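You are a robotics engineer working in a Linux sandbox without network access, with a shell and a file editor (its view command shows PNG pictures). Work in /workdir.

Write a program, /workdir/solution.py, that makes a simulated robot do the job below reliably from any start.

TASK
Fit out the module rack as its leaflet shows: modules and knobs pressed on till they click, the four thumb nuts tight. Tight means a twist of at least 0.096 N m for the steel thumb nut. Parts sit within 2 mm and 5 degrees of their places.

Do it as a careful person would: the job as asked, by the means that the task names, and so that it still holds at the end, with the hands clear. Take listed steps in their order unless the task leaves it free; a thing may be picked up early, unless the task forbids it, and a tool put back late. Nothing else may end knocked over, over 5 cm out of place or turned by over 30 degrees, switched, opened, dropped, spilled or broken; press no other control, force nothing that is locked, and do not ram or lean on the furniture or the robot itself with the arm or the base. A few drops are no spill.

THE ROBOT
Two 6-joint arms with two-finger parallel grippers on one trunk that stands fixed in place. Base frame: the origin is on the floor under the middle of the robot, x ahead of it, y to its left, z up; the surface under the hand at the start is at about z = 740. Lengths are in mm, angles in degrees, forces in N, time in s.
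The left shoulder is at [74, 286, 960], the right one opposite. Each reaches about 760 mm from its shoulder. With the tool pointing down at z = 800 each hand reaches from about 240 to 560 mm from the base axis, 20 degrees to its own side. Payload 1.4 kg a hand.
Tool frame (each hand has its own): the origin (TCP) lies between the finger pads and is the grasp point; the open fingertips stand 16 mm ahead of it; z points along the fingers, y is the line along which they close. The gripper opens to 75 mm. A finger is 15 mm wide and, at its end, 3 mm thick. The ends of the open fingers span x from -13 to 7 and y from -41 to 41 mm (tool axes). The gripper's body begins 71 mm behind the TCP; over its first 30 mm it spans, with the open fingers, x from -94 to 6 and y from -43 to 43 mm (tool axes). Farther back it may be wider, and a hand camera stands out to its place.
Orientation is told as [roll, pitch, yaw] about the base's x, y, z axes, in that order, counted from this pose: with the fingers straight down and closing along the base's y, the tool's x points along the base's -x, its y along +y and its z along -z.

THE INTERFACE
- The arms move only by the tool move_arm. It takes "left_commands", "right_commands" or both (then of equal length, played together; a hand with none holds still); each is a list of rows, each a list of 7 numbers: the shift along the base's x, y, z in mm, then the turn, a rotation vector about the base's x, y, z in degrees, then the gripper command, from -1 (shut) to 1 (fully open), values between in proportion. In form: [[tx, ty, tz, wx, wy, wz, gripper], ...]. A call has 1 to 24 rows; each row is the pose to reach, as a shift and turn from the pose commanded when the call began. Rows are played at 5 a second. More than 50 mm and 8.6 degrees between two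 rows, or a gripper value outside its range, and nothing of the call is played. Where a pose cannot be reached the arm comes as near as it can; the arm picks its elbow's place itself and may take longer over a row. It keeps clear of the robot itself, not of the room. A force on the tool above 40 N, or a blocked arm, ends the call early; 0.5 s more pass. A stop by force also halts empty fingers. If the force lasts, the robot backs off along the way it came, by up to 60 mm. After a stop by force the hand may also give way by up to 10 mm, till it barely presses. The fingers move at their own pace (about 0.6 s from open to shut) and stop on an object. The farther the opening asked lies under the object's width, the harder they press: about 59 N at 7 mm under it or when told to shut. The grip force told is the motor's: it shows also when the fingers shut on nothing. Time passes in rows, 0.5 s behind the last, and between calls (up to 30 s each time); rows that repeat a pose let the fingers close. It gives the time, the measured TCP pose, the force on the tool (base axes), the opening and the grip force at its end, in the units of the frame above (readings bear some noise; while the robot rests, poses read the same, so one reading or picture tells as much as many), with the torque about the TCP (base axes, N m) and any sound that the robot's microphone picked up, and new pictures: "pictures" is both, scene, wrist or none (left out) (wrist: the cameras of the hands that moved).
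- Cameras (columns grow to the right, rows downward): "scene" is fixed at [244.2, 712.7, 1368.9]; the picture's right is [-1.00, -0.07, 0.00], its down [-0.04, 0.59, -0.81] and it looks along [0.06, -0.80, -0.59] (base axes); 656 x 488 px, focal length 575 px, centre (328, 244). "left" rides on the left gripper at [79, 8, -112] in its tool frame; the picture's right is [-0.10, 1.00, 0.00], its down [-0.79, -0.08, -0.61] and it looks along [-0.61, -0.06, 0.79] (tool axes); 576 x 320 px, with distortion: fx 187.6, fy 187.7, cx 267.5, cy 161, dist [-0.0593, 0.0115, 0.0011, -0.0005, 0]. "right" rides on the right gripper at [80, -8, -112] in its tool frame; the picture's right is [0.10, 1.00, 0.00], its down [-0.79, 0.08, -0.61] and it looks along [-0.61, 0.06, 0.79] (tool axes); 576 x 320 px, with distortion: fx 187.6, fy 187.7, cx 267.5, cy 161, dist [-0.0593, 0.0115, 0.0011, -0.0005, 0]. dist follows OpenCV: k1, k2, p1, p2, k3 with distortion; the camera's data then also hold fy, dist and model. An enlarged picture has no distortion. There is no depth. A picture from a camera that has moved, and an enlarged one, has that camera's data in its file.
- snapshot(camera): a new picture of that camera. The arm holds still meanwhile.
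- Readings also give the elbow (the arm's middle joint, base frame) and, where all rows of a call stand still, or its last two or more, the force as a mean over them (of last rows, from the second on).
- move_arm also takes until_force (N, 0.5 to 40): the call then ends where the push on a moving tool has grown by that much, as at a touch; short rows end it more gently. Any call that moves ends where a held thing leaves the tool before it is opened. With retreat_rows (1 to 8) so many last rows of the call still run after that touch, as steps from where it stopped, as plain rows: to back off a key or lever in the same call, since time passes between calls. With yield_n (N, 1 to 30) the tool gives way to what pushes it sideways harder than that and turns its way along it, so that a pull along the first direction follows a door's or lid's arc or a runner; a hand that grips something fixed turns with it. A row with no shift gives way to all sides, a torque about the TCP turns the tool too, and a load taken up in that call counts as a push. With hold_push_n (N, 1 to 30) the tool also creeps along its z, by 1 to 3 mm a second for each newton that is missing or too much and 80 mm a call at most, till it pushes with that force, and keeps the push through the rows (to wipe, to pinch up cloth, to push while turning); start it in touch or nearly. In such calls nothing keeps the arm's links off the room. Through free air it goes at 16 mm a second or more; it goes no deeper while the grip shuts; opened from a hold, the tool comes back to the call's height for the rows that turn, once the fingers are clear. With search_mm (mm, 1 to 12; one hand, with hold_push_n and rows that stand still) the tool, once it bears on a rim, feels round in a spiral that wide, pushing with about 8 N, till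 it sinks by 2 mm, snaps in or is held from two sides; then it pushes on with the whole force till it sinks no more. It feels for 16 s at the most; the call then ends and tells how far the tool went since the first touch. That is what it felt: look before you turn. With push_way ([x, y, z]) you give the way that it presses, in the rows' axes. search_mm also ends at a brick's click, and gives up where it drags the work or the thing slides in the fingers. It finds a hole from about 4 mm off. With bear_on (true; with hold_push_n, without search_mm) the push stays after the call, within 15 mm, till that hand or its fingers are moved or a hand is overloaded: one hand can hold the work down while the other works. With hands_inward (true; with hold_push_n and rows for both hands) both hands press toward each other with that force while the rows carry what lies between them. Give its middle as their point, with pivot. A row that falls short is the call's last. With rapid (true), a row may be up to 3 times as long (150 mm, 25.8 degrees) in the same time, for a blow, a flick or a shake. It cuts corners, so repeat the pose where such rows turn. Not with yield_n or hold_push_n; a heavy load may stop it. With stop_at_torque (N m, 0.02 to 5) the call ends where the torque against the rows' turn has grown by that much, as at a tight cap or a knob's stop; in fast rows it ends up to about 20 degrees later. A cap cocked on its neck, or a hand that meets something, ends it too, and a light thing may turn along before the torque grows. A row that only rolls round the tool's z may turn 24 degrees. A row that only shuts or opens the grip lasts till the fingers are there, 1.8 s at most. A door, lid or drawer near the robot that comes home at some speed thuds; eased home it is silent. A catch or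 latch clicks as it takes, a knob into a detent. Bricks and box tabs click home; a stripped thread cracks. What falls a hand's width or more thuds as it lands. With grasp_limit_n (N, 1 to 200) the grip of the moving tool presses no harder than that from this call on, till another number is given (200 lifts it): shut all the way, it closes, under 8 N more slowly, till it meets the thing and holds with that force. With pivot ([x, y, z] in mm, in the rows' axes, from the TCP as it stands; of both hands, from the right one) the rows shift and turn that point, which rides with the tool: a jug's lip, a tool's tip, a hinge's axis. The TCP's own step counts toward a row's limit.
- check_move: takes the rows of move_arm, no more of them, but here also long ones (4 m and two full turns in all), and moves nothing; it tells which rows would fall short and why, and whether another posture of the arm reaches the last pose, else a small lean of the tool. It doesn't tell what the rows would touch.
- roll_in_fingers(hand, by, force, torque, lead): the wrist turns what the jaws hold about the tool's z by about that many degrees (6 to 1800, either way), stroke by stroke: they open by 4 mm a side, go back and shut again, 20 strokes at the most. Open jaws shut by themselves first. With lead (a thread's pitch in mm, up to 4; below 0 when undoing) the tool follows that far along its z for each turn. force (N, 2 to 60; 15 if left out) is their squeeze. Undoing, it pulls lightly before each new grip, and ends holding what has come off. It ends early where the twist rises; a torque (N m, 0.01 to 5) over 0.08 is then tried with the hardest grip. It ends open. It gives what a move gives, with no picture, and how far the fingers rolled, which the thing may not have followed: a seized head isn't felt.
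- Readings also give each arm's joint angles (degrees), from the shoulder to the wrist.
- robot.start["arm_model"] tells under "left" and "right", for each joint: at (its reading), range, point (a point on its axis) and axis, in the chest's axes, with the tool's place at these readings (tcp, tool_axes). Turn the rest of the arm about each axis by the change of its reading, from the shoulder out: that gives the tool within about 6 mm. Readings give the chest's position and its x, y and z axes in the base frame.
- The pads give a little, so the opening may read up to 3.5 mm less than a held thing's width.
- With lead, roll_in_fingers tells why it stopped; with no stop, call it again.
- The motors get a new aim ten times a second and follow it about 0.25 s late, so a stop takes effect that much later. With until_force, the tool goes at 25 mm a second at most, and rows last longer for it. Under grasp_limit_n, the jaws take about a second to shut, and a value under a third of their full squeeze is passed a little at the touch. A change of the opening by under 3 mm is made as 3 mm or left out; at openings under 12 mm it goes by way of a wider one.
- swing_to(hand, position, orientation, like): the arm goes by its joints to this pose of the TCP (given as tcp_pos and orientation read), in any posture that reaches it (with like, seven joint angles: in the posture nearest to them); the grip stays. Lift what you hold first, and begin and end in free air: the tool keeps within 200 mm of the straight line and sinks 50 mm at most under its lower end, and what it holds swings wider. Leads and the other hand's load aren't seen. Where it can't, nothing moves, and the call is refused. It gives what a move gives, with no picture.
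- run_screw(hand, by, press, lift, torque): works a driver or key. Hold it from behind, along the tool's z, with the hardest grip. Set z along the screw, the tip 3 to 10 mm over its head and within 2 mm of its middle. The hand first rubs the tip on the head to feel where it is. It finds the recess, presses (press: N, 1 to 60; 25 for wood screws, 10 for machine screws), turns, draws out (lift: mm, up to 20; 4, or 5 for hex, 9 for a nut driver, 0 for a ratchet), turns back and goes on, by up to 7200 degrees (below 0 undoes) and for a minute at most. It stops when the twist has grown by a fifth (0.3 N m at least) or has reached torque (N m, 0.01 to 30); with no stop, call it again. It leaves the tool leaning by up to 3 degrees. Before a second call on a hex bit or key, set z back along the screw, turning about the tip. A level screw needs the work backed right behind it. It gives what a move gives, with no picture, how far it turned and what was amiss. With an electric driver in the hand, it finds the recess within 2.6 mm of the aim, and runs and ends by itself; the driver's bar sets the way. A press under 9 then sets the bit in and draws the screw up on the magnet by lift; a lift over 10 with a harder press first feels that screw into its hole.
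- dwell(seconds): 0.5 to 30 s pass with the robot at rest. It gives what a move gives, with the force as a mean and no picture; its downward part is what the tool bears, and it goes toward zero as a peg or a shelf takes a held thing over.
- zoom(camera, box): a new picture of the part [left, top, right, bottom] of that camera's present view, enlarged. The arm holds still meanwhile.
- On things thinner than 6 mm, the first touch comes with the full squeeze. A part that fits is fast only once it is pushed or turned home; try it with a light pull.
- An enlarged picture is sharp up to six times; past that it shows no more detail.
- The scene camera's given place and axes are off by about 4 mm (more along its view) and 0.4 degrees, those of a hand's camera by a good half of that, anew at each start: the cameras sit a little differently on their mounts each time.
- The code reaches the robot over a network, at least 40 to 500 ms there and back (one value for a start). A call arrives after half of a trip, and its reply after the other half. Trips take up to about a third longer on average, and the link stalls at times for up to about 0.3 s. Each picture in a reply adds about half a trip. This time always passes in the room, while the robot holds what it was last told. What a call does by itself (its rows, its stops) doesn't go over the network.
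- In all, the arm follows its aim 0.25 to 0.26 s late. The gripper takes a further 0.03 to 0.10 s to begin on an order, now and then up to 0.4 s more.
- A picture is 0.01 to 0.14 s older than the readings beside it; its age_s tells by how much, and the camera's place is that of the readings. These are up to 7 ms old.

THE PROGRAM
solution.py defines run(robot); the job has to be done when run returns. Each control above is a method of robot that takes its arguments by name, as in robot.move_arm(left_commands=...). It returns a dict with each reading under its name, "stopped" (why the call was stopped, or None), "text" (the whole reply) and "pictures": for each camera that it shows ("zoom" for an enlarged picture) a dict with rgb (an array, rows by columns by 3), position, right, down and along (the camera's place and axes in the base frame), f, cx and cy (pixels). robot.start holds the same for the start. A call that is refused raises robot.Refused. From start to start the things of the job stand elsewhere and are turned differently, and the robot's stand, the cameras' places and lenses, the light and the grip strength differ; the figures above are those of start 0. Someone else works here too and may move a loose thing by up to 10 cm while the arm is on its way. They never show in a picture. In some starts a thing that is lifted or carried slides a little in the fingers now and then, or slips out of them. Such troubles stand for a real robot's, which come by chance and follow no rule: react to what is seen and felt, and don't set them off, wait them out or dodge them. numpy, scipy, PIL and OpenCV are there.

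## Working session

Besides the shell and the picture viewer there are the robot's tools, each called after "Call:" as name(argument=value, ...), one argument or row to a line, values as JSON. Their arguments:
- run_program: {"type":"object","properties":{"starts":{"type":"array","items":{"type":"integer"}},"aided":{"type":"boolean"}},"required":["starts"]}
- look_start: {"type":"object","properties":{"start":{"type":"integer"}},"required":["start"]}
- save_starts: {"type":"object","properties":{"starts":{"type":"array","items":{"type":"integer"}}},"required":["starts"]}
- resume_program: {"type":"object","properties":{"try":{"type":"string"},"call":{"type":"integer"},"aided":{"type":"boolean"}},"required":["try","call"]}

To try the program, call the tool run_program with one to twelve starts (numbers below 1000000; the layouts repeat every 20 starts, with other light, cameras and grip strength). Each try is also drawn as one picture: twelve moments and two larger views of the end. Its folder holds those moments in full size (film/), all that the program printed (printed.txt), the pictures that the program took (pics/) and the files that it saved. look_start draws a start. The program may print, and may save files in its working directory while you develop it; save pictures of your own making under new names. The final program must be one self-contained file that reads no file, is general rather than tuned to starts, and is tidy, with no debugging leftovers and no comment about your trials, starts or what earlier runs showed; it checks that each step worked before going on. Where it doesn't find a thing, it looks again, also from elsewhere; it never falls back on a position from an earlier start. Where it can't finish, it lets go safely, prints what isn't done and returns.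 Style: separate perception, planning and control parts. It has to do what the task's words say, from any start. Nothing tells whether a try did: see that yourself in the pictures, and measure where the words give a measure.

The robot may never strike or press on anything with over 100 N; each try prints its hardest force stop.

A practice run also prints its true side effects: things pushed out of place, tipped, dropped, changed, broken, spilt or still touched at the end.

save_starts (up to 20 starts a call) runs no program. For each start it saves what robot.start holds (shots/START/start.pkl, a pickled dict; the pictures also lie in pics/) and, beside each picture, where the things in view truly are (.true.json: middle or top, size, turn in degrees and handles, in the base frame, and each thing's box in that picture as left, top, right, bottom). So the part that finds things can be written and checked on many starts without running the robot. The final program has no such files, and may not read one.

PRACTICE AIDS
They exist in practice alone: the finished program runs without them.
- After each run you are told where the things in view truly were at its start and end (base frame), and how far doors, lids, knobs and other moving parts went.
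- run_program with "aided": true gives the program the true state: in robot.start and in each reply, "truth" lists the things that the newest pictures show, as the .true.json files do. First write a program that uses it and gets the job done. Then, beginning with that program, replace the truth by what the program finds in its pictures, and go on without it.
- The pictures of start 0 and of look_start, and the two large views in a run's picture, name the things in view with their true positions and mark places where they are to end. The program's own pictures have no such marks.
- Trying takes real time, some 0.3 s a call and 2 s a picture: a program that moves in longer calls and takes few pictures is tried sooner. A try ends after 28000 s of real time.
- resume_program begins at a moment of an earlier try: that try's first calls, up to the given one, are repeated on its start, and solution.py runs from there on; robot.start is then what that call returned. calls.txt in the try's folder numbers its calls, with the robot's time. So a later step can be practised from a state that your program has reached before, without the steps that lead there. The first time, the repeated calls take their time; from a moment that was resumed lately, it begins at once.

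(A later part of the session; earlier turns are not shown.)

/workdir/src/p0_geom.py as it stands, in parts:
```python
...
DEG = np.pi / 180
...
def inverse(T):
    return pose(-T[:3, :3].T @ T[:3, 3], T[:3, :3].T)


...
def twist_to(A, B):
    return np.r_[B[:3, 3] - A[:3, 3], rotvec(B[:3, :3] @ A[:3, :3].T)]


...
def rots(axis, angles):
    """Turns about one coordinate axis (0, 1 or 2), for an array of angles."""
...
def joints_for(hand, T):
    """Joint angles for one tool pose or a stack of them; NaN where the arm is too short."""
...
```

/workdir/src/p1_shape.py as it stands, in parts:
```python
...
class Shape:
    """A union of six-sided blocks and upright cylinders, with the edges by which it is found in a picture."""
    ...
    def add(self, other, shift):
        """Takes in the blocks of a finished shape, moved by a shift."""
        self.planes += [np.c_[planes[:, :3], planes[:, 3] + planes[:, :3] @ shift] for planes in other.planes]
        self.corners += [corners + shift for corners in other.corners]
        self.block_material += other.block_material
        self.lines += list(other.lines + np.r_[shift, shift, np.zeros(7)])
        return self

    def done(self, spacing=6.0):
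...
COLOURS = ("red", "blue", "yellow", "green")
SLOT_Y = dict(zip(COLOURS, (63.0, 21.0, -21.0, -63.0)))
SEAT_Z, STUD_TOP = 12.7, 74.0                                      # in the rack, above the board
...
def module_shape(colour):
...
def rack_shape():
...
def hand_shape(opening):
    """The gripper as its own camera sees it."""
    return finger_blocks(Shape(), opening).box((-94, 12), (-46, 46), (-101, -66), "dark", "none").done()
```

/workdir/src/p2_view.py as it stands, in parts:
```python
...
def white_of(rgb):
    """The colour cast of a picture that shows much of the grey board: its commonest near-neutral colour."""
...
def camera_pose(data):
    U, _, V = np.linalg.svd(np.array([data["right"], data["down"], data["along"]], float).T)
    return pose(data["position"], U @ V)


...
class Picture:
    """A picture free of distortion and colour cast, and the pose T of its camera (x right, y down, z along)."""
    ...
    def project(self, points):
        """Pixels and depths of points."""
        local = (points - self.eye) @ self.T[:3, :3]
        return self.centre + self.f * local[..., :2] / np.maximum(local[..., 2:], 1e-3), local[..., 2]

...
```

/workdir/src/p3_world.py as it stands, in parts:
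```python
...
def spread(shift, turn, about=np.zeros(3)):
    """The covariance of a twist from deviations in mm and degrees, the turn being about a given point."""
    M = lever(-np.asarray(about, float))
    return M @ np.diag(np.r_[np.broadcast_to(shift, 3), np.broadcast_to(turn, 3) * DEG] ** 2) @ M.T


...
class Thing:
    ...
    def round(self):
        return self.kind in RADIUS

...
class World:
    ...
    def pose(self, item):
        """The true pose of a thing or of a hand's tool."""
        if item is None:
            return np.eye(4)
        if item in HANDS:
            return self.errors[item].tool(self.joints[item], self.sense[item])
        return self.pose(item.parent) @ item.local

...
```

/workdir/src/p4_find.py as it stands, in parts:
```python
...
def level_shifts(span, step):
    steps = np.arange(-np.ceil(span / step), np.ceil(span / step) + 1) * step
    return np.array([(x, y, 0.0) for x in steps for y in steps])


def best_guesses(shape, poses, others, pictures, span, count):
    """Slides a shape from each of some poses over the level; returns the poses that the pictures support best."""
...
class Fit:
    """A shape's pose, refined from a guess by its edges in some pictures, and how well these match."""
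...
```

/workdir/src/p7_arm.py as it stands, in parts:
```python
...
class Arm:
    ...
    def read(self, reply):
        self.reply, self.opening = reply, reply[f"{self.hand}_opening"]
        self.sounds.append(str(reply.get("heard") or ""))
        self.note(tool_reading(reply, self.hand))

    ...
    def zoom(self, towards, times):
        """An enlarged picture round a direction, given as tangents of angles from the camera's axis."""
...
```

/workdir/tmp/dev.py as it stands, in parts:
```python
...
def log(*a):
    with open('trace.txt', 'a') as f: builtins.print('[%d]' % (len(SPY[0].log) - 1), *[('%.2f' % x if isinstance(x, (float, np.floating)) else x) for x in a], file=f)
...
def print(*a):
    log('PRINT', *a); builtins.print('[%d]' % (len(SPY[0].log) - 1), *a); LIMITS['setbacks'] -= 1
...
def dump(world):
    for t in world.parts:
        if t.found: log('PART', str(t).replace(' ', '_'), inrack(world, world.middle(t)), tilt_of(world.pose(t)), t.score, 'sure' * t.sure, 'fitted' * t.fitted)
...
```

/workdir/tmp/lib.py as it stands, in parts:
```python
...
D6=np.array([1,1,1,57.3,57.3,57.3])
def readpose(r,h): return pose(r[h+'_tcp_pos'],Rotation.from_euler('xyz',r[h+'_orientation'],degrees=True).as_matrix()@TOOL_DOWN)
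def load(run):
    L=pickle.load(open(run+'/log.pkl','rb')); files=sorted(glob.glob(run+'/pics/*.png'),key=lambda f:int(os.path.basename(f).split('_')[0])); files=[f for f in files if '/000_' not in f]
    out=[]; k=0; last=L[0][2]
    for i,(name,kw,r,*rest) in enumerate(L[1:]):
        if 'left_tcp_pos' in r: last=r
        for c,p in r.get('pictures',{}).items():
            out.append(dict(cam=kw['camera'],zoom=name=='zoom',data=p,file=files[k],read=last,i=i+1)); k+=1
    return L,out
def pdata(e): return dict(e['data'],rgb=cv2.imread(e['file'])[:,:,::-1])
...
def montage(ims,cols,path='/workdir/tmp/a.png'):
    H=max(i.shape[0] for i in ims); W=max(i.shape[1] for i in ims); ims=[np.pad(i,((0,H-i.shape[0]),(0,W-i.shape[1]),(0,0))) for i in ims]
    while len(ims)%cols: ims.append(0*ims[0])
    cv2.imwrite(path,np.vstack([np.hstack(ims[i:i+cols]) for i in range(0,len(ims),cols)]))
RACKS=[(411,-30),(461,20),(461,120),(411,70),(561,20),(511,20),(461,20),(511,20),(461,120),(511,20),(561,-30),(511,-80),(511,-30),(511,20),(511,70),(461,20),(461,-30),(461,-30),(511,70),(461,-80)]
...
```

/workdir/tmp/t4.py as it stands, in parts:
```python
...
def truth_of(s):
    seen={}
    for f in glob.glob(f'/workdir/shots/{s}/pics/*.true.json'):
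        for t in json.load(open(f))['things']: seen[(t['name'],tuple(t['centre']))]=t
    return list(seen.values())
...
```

```bash
cd /workdir; cat > tmp/q.py <<'E'
exec(open('/workdir/tmp/lib.py').read())
def comp(n):
    sh=Shape().add(rack_shape(),np.zeros(3))
    for c in COLOURS[:n]: sh.add(module_shape(c),np.array([0,SLOT_Y[c],SEAT_Z]))
    return sh.done()
for run,ii,n in (('109',(224,226,229,231,233,235,237,244),3),('114',(199,201,203),2),('104',(1192,1194,1196,1199),4)):
    L,P=load(f'/workdir/runs/024_start{run}'); sh=comp(n); st=L[0][2]; R=pose((*RACKS[int(run)%20],750))
    for e in P:
        if e['i'] not in ii: continue
        h=e['cam']; d=pdata(e); w0=[x for x in P if x['cam']==h][0]; p=Picture(d,white_of(pdata(w0)['rgb']))
        mount=inverse(readpose(st,h))@camera_pose(st['pictures'][h]); T=p.T@inverse(mount); p.hand=(hand_shape(e['read'][h+'_opening']),T)
        poses=[R@pose(s+[0,0,z],rots(2,y*DEG)) for s in level_shifts(25,25) for y in (-4,0,4) for z in (-10,0,10)]
        fits=[Fit(sh,G,spread(20,5),[],[p]) for G in best_guesses(sh,poses,[],[p],15,10)]
        f=max(fits,key=lambda f:f.score); true_cam=R@inverse(f.T)@p.T
        print(run,e['i'],'%.2f'%f.score,'err',twist_to(T,true_cam@inverse(mount))*D6,'q',joints_for(h,T)/DEG,'told',e['read'][h+'_joint angles'],'clock',L[e['i']][2].get('clock'))
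E
python3 tmp/q.py
```

```text
109 224 0.67 err [-3.59  5.01 -8.67 -1.32  4.29  2.24] q [ -5.56  28.24   7.5   45.75 -29.39  83.02] told [5.4, 28.3, 0.0, 97.4, 45.7, 60.6, -83.1] clock None
109 226 0.60 err [  5.84  11.22 -10.12  -1.58   4.22  -2.  ] q [ -5.53  29.23   7.52  44.84 -29.4   83.04] told [5.4, 29.4, 0.0, 97.3, 44.7, 60.6, -83.1] clock None
109 229 0.64 err [-1.89  4.26 -5.78 -0.29  4.77  2.08] q [ -5.55  31.83  10.26  39.81 -29.52  83.33] told [5.4, 32.0, 0.0, 100.0, 39.7, 60.5, -83.4] clock None
109 231 0.48 err [-2.31  5.09 -5.79 -0.04  4.98  1.83] q [ -5.53  26.15  -0.45  57.09 -29.52  83.33] told [5.4, 26.3, 0.0, 89.4, 57.1, 60.5, -83.4] clock None
109 233 0.37 err [ 24.8   17.79 -14.34   0.46   1.04  -0.24] q [-41.85  63.06 -65.46  65.77  19.68 -35.62] told [41.8, 62.8, 0.0, 25.1, 65.2, 109.8, 35.6] clock None
109 235 0.40 err [-9.05  7.53 -1.26 -0.27 -0.71 -1.15] q [-41.59  60.09 -55.31  59.04  19.73 -35.15] told [41.6, 59.9, 0.0, 34.9, 58.9, 109.8, 35.2] clock None
109 237 0.40 err [ -8.85  10.54 -10.65   0.9    1.45  -0.27] q [-41.42  57.69 -51.22  56.27  19.73 -35.42] told [41.4, 57.6, 0.0, 39.0, 56.1, 109.8, 35.4] clock None
109 244 0.53 err [ 32.75  10.21 -13.95   2.15   3.32   1.42] q [-41.4   53.29 -35.98  41.86  19.62 -35.22] told [41.4, 53.3, 0.0, 54.1, 41.8, 109.7, 35.2] clock None
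114 199 0.31 err [ 28.98 -35.64  -9.23   2.44   2.26   1.96] q [ 40.95  61.04 -62.96  65.01 -17.6   39.18] told [40.9, 60.8, 0.0, 27.8, 64.5, 107.6, 39.2] clock None
114 201 0.39 err [46.3  -5.77 -4.83 -3.01  1.38  1.69] q [ 41.02  59.   -54.93  59.83 -17.59  38.92] told [41.0, 59.0, 0.0, 34.9, 59.7, 107.6, 38.9] clock None
114 203 0.37 err [46.55 -7.98 -9.17 -3.01  3.62  2.29] q [ 41.11  58.9  -51.56  57.21 -17.84  39.19] told [41.1, 58.9, 0.0, 38.6, 57.0, 107.8, 39.2] clock None
104 1192 0.62 err [-6.33 -4.23 -8.93 -2.3   2.17  0.  ] q [ 24.32  65.87 -57.12  48.88   3.56  -4.77] told [24.4, 65.8, 0.0, 32.8, 49.0, 86.4, -4.7] clock None
104 1194 0.60 err [ -9.36  -9.55 -14.14  -2.46   3.01   0.13] q [ 24.58  68.03 -62.66  52.92   4.02  -4.29] told [24.6, 68.1, 0.0, 27.1, 53.1, 85.9, -4.2] clock None
104 1196 0.51 err [ -6.47  -8.66 -10.52  -2.07   2.59   0.18] q [ 24.72  69.01 -61.3   51.01   3.95  -4.17] told [24.8, 69.0, 0.0, 28.5, 51.2, 86.0, -4.1] clock None
104 1199 0.56 err [ -5.61  -3.99 -10.44  -2.43   2.26  -0.08] q [ 24.82  65.25 -58.53  49.06   4.01  -4.56] told [24.9, 65.3, 0.0, 31.2, 49.2, 86.0, -4.5] clock None
```

```bash
cd /workdir; cp solution.py tmp/solution_024.py; sed -n 62,70p runs/024_start108/calls.txt | cut -c1-250; python3 - <<'E'
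import pickle
L=pickle.load(open('runs/024_start108/log.pkl','rb'))
for i in range(62,72): print(i,L[i][0],{k:(v if k=='box' or k=='camera' else (len(v),[round(x,1) for x in v[-1]]) if 'commands' in k else v) for k,v in L[i][1].items()})
E
cat > solution.py <<'E'
import pickle, numpy as np
def run(robot):
    out=[]
    def pic():
        r=robot.zoom(camera='left',box=BOX); out.append(r['pictures']['zoom']); print('pic',np.round(out[-1]['position'],1),np.round(out[-1]['along'],3),out[-1].get('age_s'))
    for k in range(4): pic()
    for k in range(2):
        r=robot.dwell(seconds=1); print(r['clock'],r['left_tcp_pos'],r['left_joint angles']); pic()
    pickle.dump(out,open('out.pkl','wb'))
E
python3 - <<'E' >> solution.py
import pickle
print('BOX =',pickle.load(open('/workdir/runs/024_start108/log.pkl','rb'))[66][1]['box'])
E
tail -1 solution.py
```

```text
62 139.4 s move_arm
63 141.2 s move_arm
64 141.4 s zoom
65 143.7 s move_arm
66 143.8 s zoom
67 147.6 s move_arm
68 147.8 s zoom
69 149.2 s move_arm
70 149.4 s zoom
62 move_arm {'left_commands': (11, [-4.1, -2.7, -37.3, 0.9, -0.1, 0.3, 0.0])}
63 move_arm {'left_commands': (5, [0.0, 0.0, 0.0, 0.0, 0.0, 0.0, -1.0]), 'grasp_limit_n': 200.0}
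64 zoom {'camera': 'left', 'box': [119, 32, 407, 192]}
65 move_arm {'left_commands': (7, [2.8, 4.3, 74.4, 0.0, 0.1, -0.0, -1.0])}
66 zoom {'camera': 'left', 'box': [118, 32, 406, 192]}
67 move_arm {'left_commands': (14, [-1.2, 307.1, 18.1, 0.9, -3.8, -0.1, -1.0])}
68 zoom {'camera': 'left', 'box': [118, 0, 406, 160]}
69 move_arm {'left_commands': (3, [-2.5, 2.3, -10.9, -0.0, 0.1, -0.2, -1.0])}
70 zoom {'camera': 'left', 'box': [117, 6, 405, 166]}
71 move_arm {'left_commands': (2, [0.0, 0.3, -6.2, -0.1, -0.4, 0.0, -1.0])}
BOX = [118, 32, 406, 192]
```

Call:
resume_program(
  try="024_start108",
  call=65,
)

```text
start 108: the program ran to its end; ended at 148 s after 8 calls; force stops 0; side effects: rack red module is still touched; picture: runs/025_start108/film.png
truly, at the start (base frame, mm): red module middle [471.0, -125.0, 786.0], turned -90.0 degrees; large red knob middle [272.0, 99.0, 758.0], turned 11.0 degrees; small red knob middle [261.0, 217.0, 758.0], turned 54.0 degrees; steel thumb nut middle [341.0, 310.0, 756.0], turned 29.0 degrees; blue module middle [471.0, 290.0, 786.0], turned -90.0 degrees; large blue knob middle [279.0, 53.0, 758.0], turned -139.0 degrees; small blue knob middle [245.0, -27.0, 758.0], turned 87.0 degrees; steel thumb nut middle [407.0, 247.0, 756.0], turned 85.0 degrees; yellow module middle [390.0, -53.0, 770.0], turned -92.0 degrees; large yellow knob middle [325.0, 204.0, 758.0], turned 79.0 degrees; small yellow knob middle [273.0, 138.0, 758.0], turned -40.0 degrees; steel thumb nut middle [311.0, 108.0, 756.0], turned 8.0 degrees; green module middle [400.0, 373.0, 770.0], turned -83.0 degrees; small green knob middle [429.0, 448.0, 748.0], turned -167.0 degrees; steel thumb nut middle [524.0, -45.0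, 756.0], turned -138.0 degrees; module rack middle [461.0, 120.0, 787.0], turned -90.0 degrees
truly, at the end (base frame, mm): red module middle [464.0, -117.0, 845.0], turned -90.0 degrees; large red knob middle [272.0, 99.0, 758.0], turned 11.0 degrees; small red knob middle [261.0, 217.0, 758.0], turned 54.0 degrees; steel thumb nut middle [341.0, 310.0, 756.0], turned 29.0 degrees; blue module middle [471.0, 290.0, 786.0], turned -90.0 degrees; large blue knob middle [279.0, 53.0, 758.0], turned -139.0 degrees; small blue knob middle [245.0, -27.0, 758.0], turned 87.0 degrees; steel thumb nut middle [407.0, 247.0, 756.0], turned 85.0 degrees; yellow module middle [390.0, -53.0, 770.0], turned -92.0 degrees; large yellow knob middle [325.0, 204.0, 758.0], turned 79.0 degrees; small yellow knob middle [273.0, 138.0, 758.0], turned -39.0 degrees; steel thumb nut middle [311.0, 108.0, 756.0], turned 8.0 degrees; green module middle [400.0, 373.0, 770.0], turned -83.0 degrees; large green knob middle [459.0, -173.0, 758.0], turned 20.0 degrees; small green knob middle [429.0, 448.0, 748.0], turned -167.0 degrees; steel thumb nut middle [524.0, -45.0, 756.0], turned -138.0 degrees
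pic [ 335.  -118.6  937.3] [ 0.956 -0.068 -0.285] 0.019
pic [ 335.8 -117.8  936.3] [ 0.955 -0.067 -0.288] 0.018
pic [ 336.  -118.5  937.2] [ 0.956 -0.069 -0.285] 0.017
pic [ 336.  -118.5  937.3] [ 0.956 -0.069 -0.285] 0.04
146.1 [466.3, -128.8, 893.0] [50.3, 65.1, 0.0, 27.7, 60.0, 114.2, 46.9]
pic [ 336.1 -118.6  937.3] [ 0.956 -0.069 -0.284] 0.018
147.9 [466.4, -128.8, 893.1] [50.3, 65.1, 0.0, 27.7, 60.0, 114.2, 46.9]
pic [ 336.1 -118.6  937.3] [ 0.956 -0.069 -0.284] 0.02
```

```bash
cd /workdir; python3 - <<'E'
import pickle,cv2,numpy as np
o=pickle.load(open('runs/025_start108/out.pkl','rb'))
ims=[p['rgb'][:,:,::-1] for p in o]
import glob
f=[x for x in glob.glob('runs/024_start108/pics/066_*png')]; print(f)
g=lambda im: cv2.cvtColor(np.ascontiguousarray(im),cv2.COLOR_BGR2GRAY).astype(np.float32)
for im in ims+[cv2.imread(x) for x in f]:
    print([np.round(cv2.phaseCorrelate(g(ims[-1])[s],g(im)[s])[0],1) for s in (np.s_[:200,:170],np.s_[:200,380:],np.s_[200:,:170])])
E
python3 - <<'E'
exec(open('/workdir/tmp/lib.py').read())
L,P=load('runs/024_start108')
e=[e for e in P if e['i']==66][0]; print(e['file'], e['data'])
o=pickle.load(open('runs/025_start108/out.pkl','rb'))
g=lambda im: cv2.cvtColor(np.ascontiguousarray(im),cv2.COLOR_RGB2GRAY).astype(np.float32)
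print([np.round(cv2.phaseCorrelate(g(o[-1]['rgb'])[s],g(pdata(e)['rgb'])[s])[0],1) for s in (np.s_[:200,:170],np.s_[:200,380:],np.s_[200:,:170])])
E
```

```text
[]
[array([0. , 0.2]), array([-4. ,  4.2]), array([-1.8,  6.8])]
[array([0.8, 0.1]), array([-1.9,  2.8]), array([-0.9,  3.8])]
[array([-0.1,  0.3]), array([-0.2,  0.2]), array([-0. ,  0.2])]
[array([-0.2,  0.2]), array([-0.2,  0.2]), array([-0. ,  0.2])]
[array([-0.1,  0.1]), array([-0.1,  0.1]), array([-0. ,  0.1])]
[array([0., 0.]), array([0., 0.]), array([0., 0.])]
runs/024_start108/pics/082_zoom.png {'position': array([ 335.4, -118.4,  937.3]), 'right': array([ 0.06,  1.  , -0.03]), 'down': array([0.29, 0.01, 0.96]), 'along': array([ 0.96, -0.07, -0.29]), 'f': 354.2, 'cx': 298.9, 'cy': 259.0, 'age_s': 0.029}
[array([0.1, 0.1]), array([-4. ,  4.3]), array([-1.8,  6.8])]
```

```bash
cd /workdir; cp tmp/solution_024.py solution.py; cp -r src src_bak3; sed -n 1,99p src/p1_shape.py; sed -n 1,94p src/p0_geom.py | grep -n "^def \|^[A-Z]" 
```

```text
# ======================================================================================================
# Shapes of the things
# ======================================================================================================

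MATERIALS = ("any", "red", "blue", "yellow", "green", "brown", "wood", "grey", "dark", "steel")
MATERIAL = {name: k for k, name in enumerate(MATERIALS)}


class Shape:
    """A union of six-sided blocks and upright cylinders, with the edges by which it is found in a picture."""

    def __init__(self):
        self.planes, self.block_material, self.corners = [], [], []
        self.cylinders, self.cylinder_material = [], []
        self.lines, self.rings, self.flanks = [], [], []

    def block(self, bottom, top, material, edges="all", fillet=0.0):
        """A block between two rectangles, each given as (x0, x1, y0, y1, z)."""
        v = np.array([[r[i], r[j], r[4]] for r in (bottom, top) for i, j in ((0, 2), (1, 2), (1, 3), (0, 3))], float)
        faces = [(3, 2, 1, 0), (4, 5, 6, 7)] + [(i, (i + 1) % 4, (i + 1) % 4 + 4, i + 4) for i in range(4)]
        normals = unit(np.array([np.cross(v[f[2]] - v[f[0]], v[f[3]] - v[f[1]]) for f in faces]))
        self.planes.append(np.c_[normals, [n @ v[f[0]] for n, f in zip(normals, faces)]])
        self.block_material.append(MATERIAL[material])
        self.corners.append(v)
        wanted = {"all": range(6), "none": [], "top": [1], "front": [5]}[edges]
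        for a, b in itertools.combinations(range(6), 2):
            shared = sorted(set(faces[a]) & set(faces[b]))
            if len(shared) == 2 and (a in wanted or b in wanted):
                self.lines.append(np.r_[v[shared[0]], v[shared[1]], normals[a], normals[b], fillet])
        return self

    def box(self, x, y, z, material, edges="all", fillet=0.0):
        x, y = sorted(x), sorted(y)
        return self.block((*x, *y, z[0]), (*x, *y, z[1]), material, edges, fillet)

    def cylinder(self, x, y, radius, z, material, edges=("top", "flank", "bottom")):
        self.cylinders.append((x, y, radius, z[0], z[1]))
        self.cylinder_material.append(MATERIAL[material])
        self.rings += [(x, y, radius, height) for name, height in zip(("bottom", "top"), z) if name in edges]
        if "flank" in edges:
            self.flanks.append((x, y, radius, z[0], z[1]))
        return self

    def add(self, other, shift):
        """Takes in the blocks of a finished shape, moved by a shift."""
        self.planes += [np.c_[planes[:, :3], planes[:, 3] + planes[:, :3] @ shift] for planes in other.planes]
        self.corners += [corners + shift for corners in other.corners]
        self.block_material += other.block_material
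        self.lines += list(other.lines + np.r_[shift, shift, np.zeros(7)])
        return self

    def done(self, spacing=6.0):
        self.planes = np.array(self.planes).reshape(-1, 6, 4)
        self.cylinders = np.array(self.cylinders, float).reshape(-1, 5)
        self.lines = np.array(self.lines).reshape(-1, 13)
        self.materials = np.array(self.block_material + self.cylinder_material)
        self.skin = self.surface(spacing)
        self.low, self.high = self.skin.min(0), self.skin.max(0)
        self.middle = (self.low + self.high) / 2
        self.radius = np.linalg.norm(self.skin - self.middle, axis=1).max() + 0.5
        return self

    def surface(self, spacing):
        """Points on the faces of all the solids."""
        def steps(length):
            return np.linspace(0, 1, 1 + int(np.ceil(length / spacing + 1e-9)))

        points = []
        for v in self.corners:
            v = v[[0, 1, 3, 2, 4, 5, 7, 6]].reshape(2, 2, 2, 3)
            grid = np.stack(np.meshgrid(*(steps(np.linalg.norm(np.diff(v, axis=k), axis=3).max()) for k in range(3))), -1)
            grid = grid[(grid % 1 == 0).any(-1)]
            points.append(np.einsum("in,jn,kn,ijkc->nc", *(np.array([1 - u, u]) for u in grid.T), v))
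        for x, y, radius, z0, z1 in self.cylinders:
            rings = [(radius, z) for z in z0 + (z1 - z0) * steps(z1 - z0)]
            for r, z in rings + [(r, z) for r in radius * steps(radius)[:-1] for z in (z0, z1)]:
                angles = 2 * np.pi * steps(4 * np.pi * r)[1:]
                points.append(np.c_[x + r * np.cos(angles), y + r * np.sin(angles), z + 0 * angles])
        return np.vstack(points)

    def hits(self, origin, rays):
        """For unit rays from one point: the distance to the first hit, and that solid's number."""
        with np.errstate(divide="ignore", invalid="ignore"):
            rate = (rays @ self.planes[:, :, :3].reshape(-1, 3).T).reshape(len(rays), len(self.planes), 6)
            t = (self.planes[:, :, 3] - self.planes[:, :, :3] @ origin) / rate
            enter, leave = np.where(rate < 0, t, -np.inf).max(2), np.where(rate >= 0, t, np.inf).min(2)
            x, y, radius, z0, z1 = self.cylinders.T
            a = rays[:, :1] ** 2 + rays[:, 1:2] ** 2
            b = rays[:, :1] * (origin[0] - x) + rays[:, 1:2] * (origin[1] - y)
            root = np.sqrt(b * b - a * ((origin[0] - x) ** 2 + (origin[1] - y) ** 2 - radius ** 2))
            t0, t1 = (z0 - origin[2]) / rays[:, 2:], (z1 - origin[2]) / rays[:, 2:]
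            enter = np.hstack([enter, np.maximum((-b - root) / a, np.minimum(t0, t1))])
            leave = np.hstack([leave, np.minimum((-b + root) / a, np.maximum(t0, t1))])
            enter = np.where((enter <= leave) & (enter > 0), enter, np.inf)
        return enter.min(1), enter.argmin(1)

    def edge_points(self, eye, spacing):
        """Points on the edges that face the eye, their tangents, and the step from a sharp edge to its fillet."""
3:Sections: geometry and kinematics, shapes of the things, perception, planning, control, and the job.
4:Lengths are in mm and angles in radians, unless a name or a comment says degrees. A pose is a 4 x 4 matrix.
20:DEG = np.pi / 180
21:EX, EY, EZ = np.eye(3)
22:HANDS = ("left", "right")
23:SIDE = {"left": 1.0, "right": -1.0}
26:def rot(vector):
30:def rotvec(matrix):
34:def unit(v):
38:def pose(p=(0, 0, 0), R=np.eye(3)):
44:def inverse(T):
48:def carry(T, points):
52:def carry_all(poses, points):
56:def poses_of(points, axes):
62:def shifted(T, shift):
69:def nudged(T, twist):
74:def twist_to(A, B):
78:def skew(v):
82:def lever(offset):
89:def angle_between(a, b):
93:def turn_onto(a, b):
```

Call:
look_start(
  start=13,
)

```text
clock: 0.0
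left_tcp_pos: [297.1, 148.4, 990.7]
left_orientation: [-0.5, 0.1, -0.3]
left_contact_force: [-0.6, 0.3, 0.0]
left_moment: [0.01, 0.01, -0.01]
left_opening: 74.9
left_grip_force: 0.1
left_joint angles: [28.1, 10.2, 0.0, 91.0, 78.6, 89.5, 27.8]
left_elbow: [118.9, 269.0, 1219.9]
right_tcp_pos: [298.3, -147.1, 990.8]
right_orientation: [0.6, -0.1, 0.3]
right_contact_force: [0.8, -0.3, 0.2]
right_moment: [-0.01, 0.0, 0.04]
right_opening: 74.9
right_grip_force: 0.1
right_joint angles: [28.2, 10.4, 0.0, 90.7, 78.5, 89.5, 27.9]
right_elbow: [120.2, -268.1, 1220.1]
chest position: [-0.1, 0.1, 959.9]
chest axes: [[1.0, 0.0004, 0.0], [-0.0004, 1.0, 0.0], [0.0, 0.0, 1.0]]
pictures: runs/026_start13/pics/000_scene.png, runs/026_start13/pics/000_right.png, runs/026_start13/pics/000_left.png
```

View /workdir/runs/026_start13/pics/000_scene.png

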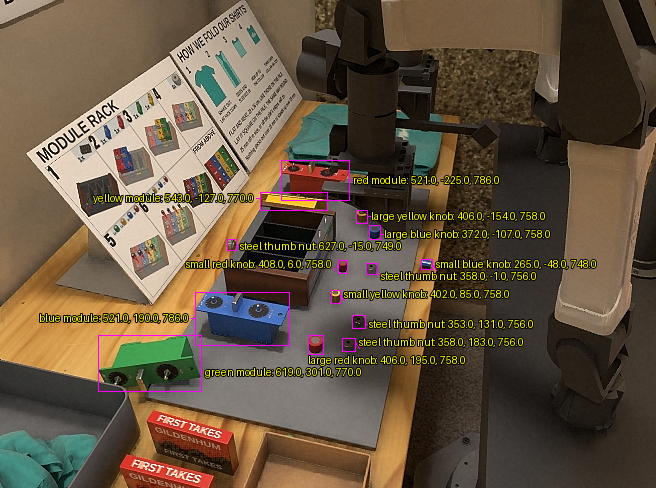

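```bash
cd /workdir; ls -d runs/*_start13 runs/*_start0 runs/*_start40 runs/*_start53 2>/dev/null | tr '\n' ' '; python3 - <<'E'
exec(open('/workdir/tmp/t4.py').read().split("if __name__")[0])
for s in range(20):
    for t in truth_of(s):
        if 'module' not in t['name'] and (t['tilt']>10 or t['centre'][2]<752): print(s,t['name'],t['centre'],'rel',np.array(t['centre'][:2])-RACKS[s],'yaw',t['yaw'],'tilt',t['tilt'])
E
```

```text
runs/007_start0 runs/021_start40 runs/021_start53 runs/026_start13 0 small green knob [170.0, 267.0, 748.0] rel [-241.  297.] yaw 85.0 tilt 90
1 large green knob [224.0, -140.0, 753.0] rel [-237. -160.] yaw -50.0 tilt 32
2 steel thumb nut [577.0, 18.0, 749.0] rel [ 116. -102.] yaw -90.0 tilt 90
2 grey project board [401.0, 120.0, 745.0] rel [-60.   0.] yaw -90.0 tilt 0
4 small blue knob [320.0, -240.0, 748.0] rel [-241. -260.] yaw 91.0 tilt 90
4 large green knob [326.0, -129.0, 753.0] rel [-235. -149.] yaw 72.0 tilt 35
7 large blue knob [638.0, 50.0, 751.0] rel [127.  30.] yaw 95.0 tilt 90
7 small blue knob [276.0, -84.0, 748.0] rel [-235. -104.] yaw -156.0 tilt 0
7 large green knob [275.0, -46.0, 753.0] rel [-236.  -66.] yaw -93.0 tilt 38
8 small green knob [429.0, 448.0, 748.0] rel [-32. 328.] yaw -167.0 tilt 0
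9 small green knob [284.0, 349.0, 748.0] rel [-227.  329.] yaw -93.0 tilt 0
10 small blue knob [310.0, -63.0, 748.0] rel [-251.  -33.] yaw 90.0 tilt 90
10 large green knob [311.0, -279.0, 751.0] rel [-250. -249.] yaw -85.0 tilt 90
11 small green knob [271.0, 102.0, 748.0] rel [-240.  182.] yaw 104.0 tilt 90
11 grey project board [451.0, -80.0, 745.0] rel [-60.   0.] yaw -90.0 tilt 0
12 grey project board [451.0, -30.0, 745.0] rel [-60.   0.] yaw -90.0 tilt 0
13 small blue knob [265.0, -48.0, 748.0] rel [-246.  -68.] yaw -95.0 tilt 90
13 steel thumb nut [627.0, -15.0, 749.0] rel [116. -35.] yaw 89.0 tilt 90
13 small green knob [397.0, 361.0, 748.0] rel [-114.  341.] yaw 180.0 tilt 90
14 steel thumb nut [643.0, -72.0, 746.0] rel [ 132. -142.] yaw 41.0 tilt 180
14 grey project board [451.0, 70.0, 745.0] rel [-60.   0.] yaw -90.0 tilt 0
15 steel thumb nut [592.0, -7.0, 746.0] rel [131. -27.] yaw -136.0 tilt 180
15 small green knob [216.0, 199.0, 748.0] rel [-245.  179.] yaw -88.0 tilt 90
17 grey project board [401.0, -30.0, 745.0] rel [-60.   0.] yaw -90.0 tilt 0
```

```bash
cd /workdir; grep -n "green small\|small green" runs/021_start40/trace.txt | head -12 | cut -c1-150; python3 - <<'E'
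import cv2,numpy as np
ims=[cv2.imread(f'shots/0/pics/000_{c}.png') for c in ('scene','left')]
print([i.shape for i in ims])
import json
for c in ('scene','left'):
    for t in json.load(open(f'shots/0/pics/000_{c}.true.json'))['things']:
        if t['name']=='small green knob': print(c,t)
a=cv2.resize(ims[0],None,fx=1.5,fy=1.5,interpolation=cv2.INTER_CUBIC)
cv2.imwrite('tmp/a.png',np.clip(a*1.4,0,255).astype(np.uint8))
E
```

```text
[(488, 656, 3), (320, 576, 3)]
scene {'name': 'small green knob', 'centre': [170.0, 267.0, 748.0], 'size': [16.0, 16.0, 17.0], 'yaw': 85.0, 'tilt': 90, 'foot_top_z': [738.0, 758.0], 'box': [401, 429, 416, 444]}
left {'name': 'small green knob', 'centre': [170.0, 267.0, 748.0], 'size': [16.0, 16.0, 17.0], 'yaw': 85.0, 'tilt': 90, 'foot_top_z': [738.0, 758.0], 'box': [403, -12, 417, -7]}
```

View /workdir/tmp/a.png

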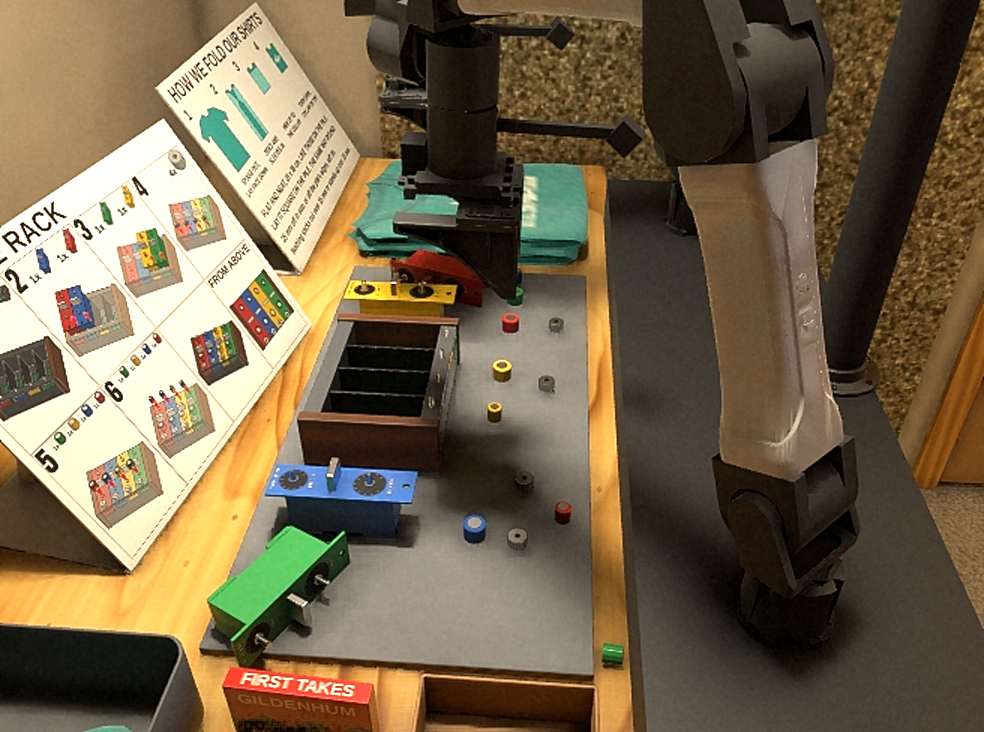

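```bash
cd /workdir; cat > tmp/q.py <<'E'
exec(open('/workdir/tmp/lib.py').read())
ims=[]
for s in (0,3,13,2):
    st=pickle.load(open(f'shots/{s}/start.pkl','rb')); d=st['pictures']['scene']; p=Picture(d,np.ones(3)); print(s,p.eye)
    c=p.project(np.array([165,200,800.]))[0].astype(int); x0=max(0,min(c[0]-70,656-140)); y0=max(0,min(c[1]-90,488-150))
    im=cv2.resize(np.clip((p.image[y0:y0+150,x0:x0+140,::-1]/255)**0.5*255,0,255).astype(np.uint8),None,fx=4,fy=4,interpolation=cv2.INTER_CUBIC)
    for (x,z,col) in ((160,855,(0,255,0)),(160,740,(255,0,255)),(160,815,(255,255,0))):
        for y in range(0,400,25):
            px=(p.project(np.array([x,y,z*1.]))[0]-[x0,y0]+.5)*4-.5; cv2.circle(im,tuple(int(v) for v in px),2,col,-1)
    ims.append(im)
montage(ims,2)
E
python3 tmp/q.py
```

```text
0 [ 244.2  712.7 1368.9]
3 [  18.6    5.1 1486. ]
13 [ 239.4  760.6 1409.6]
2 [  55.3  822.1 1421.7]
```

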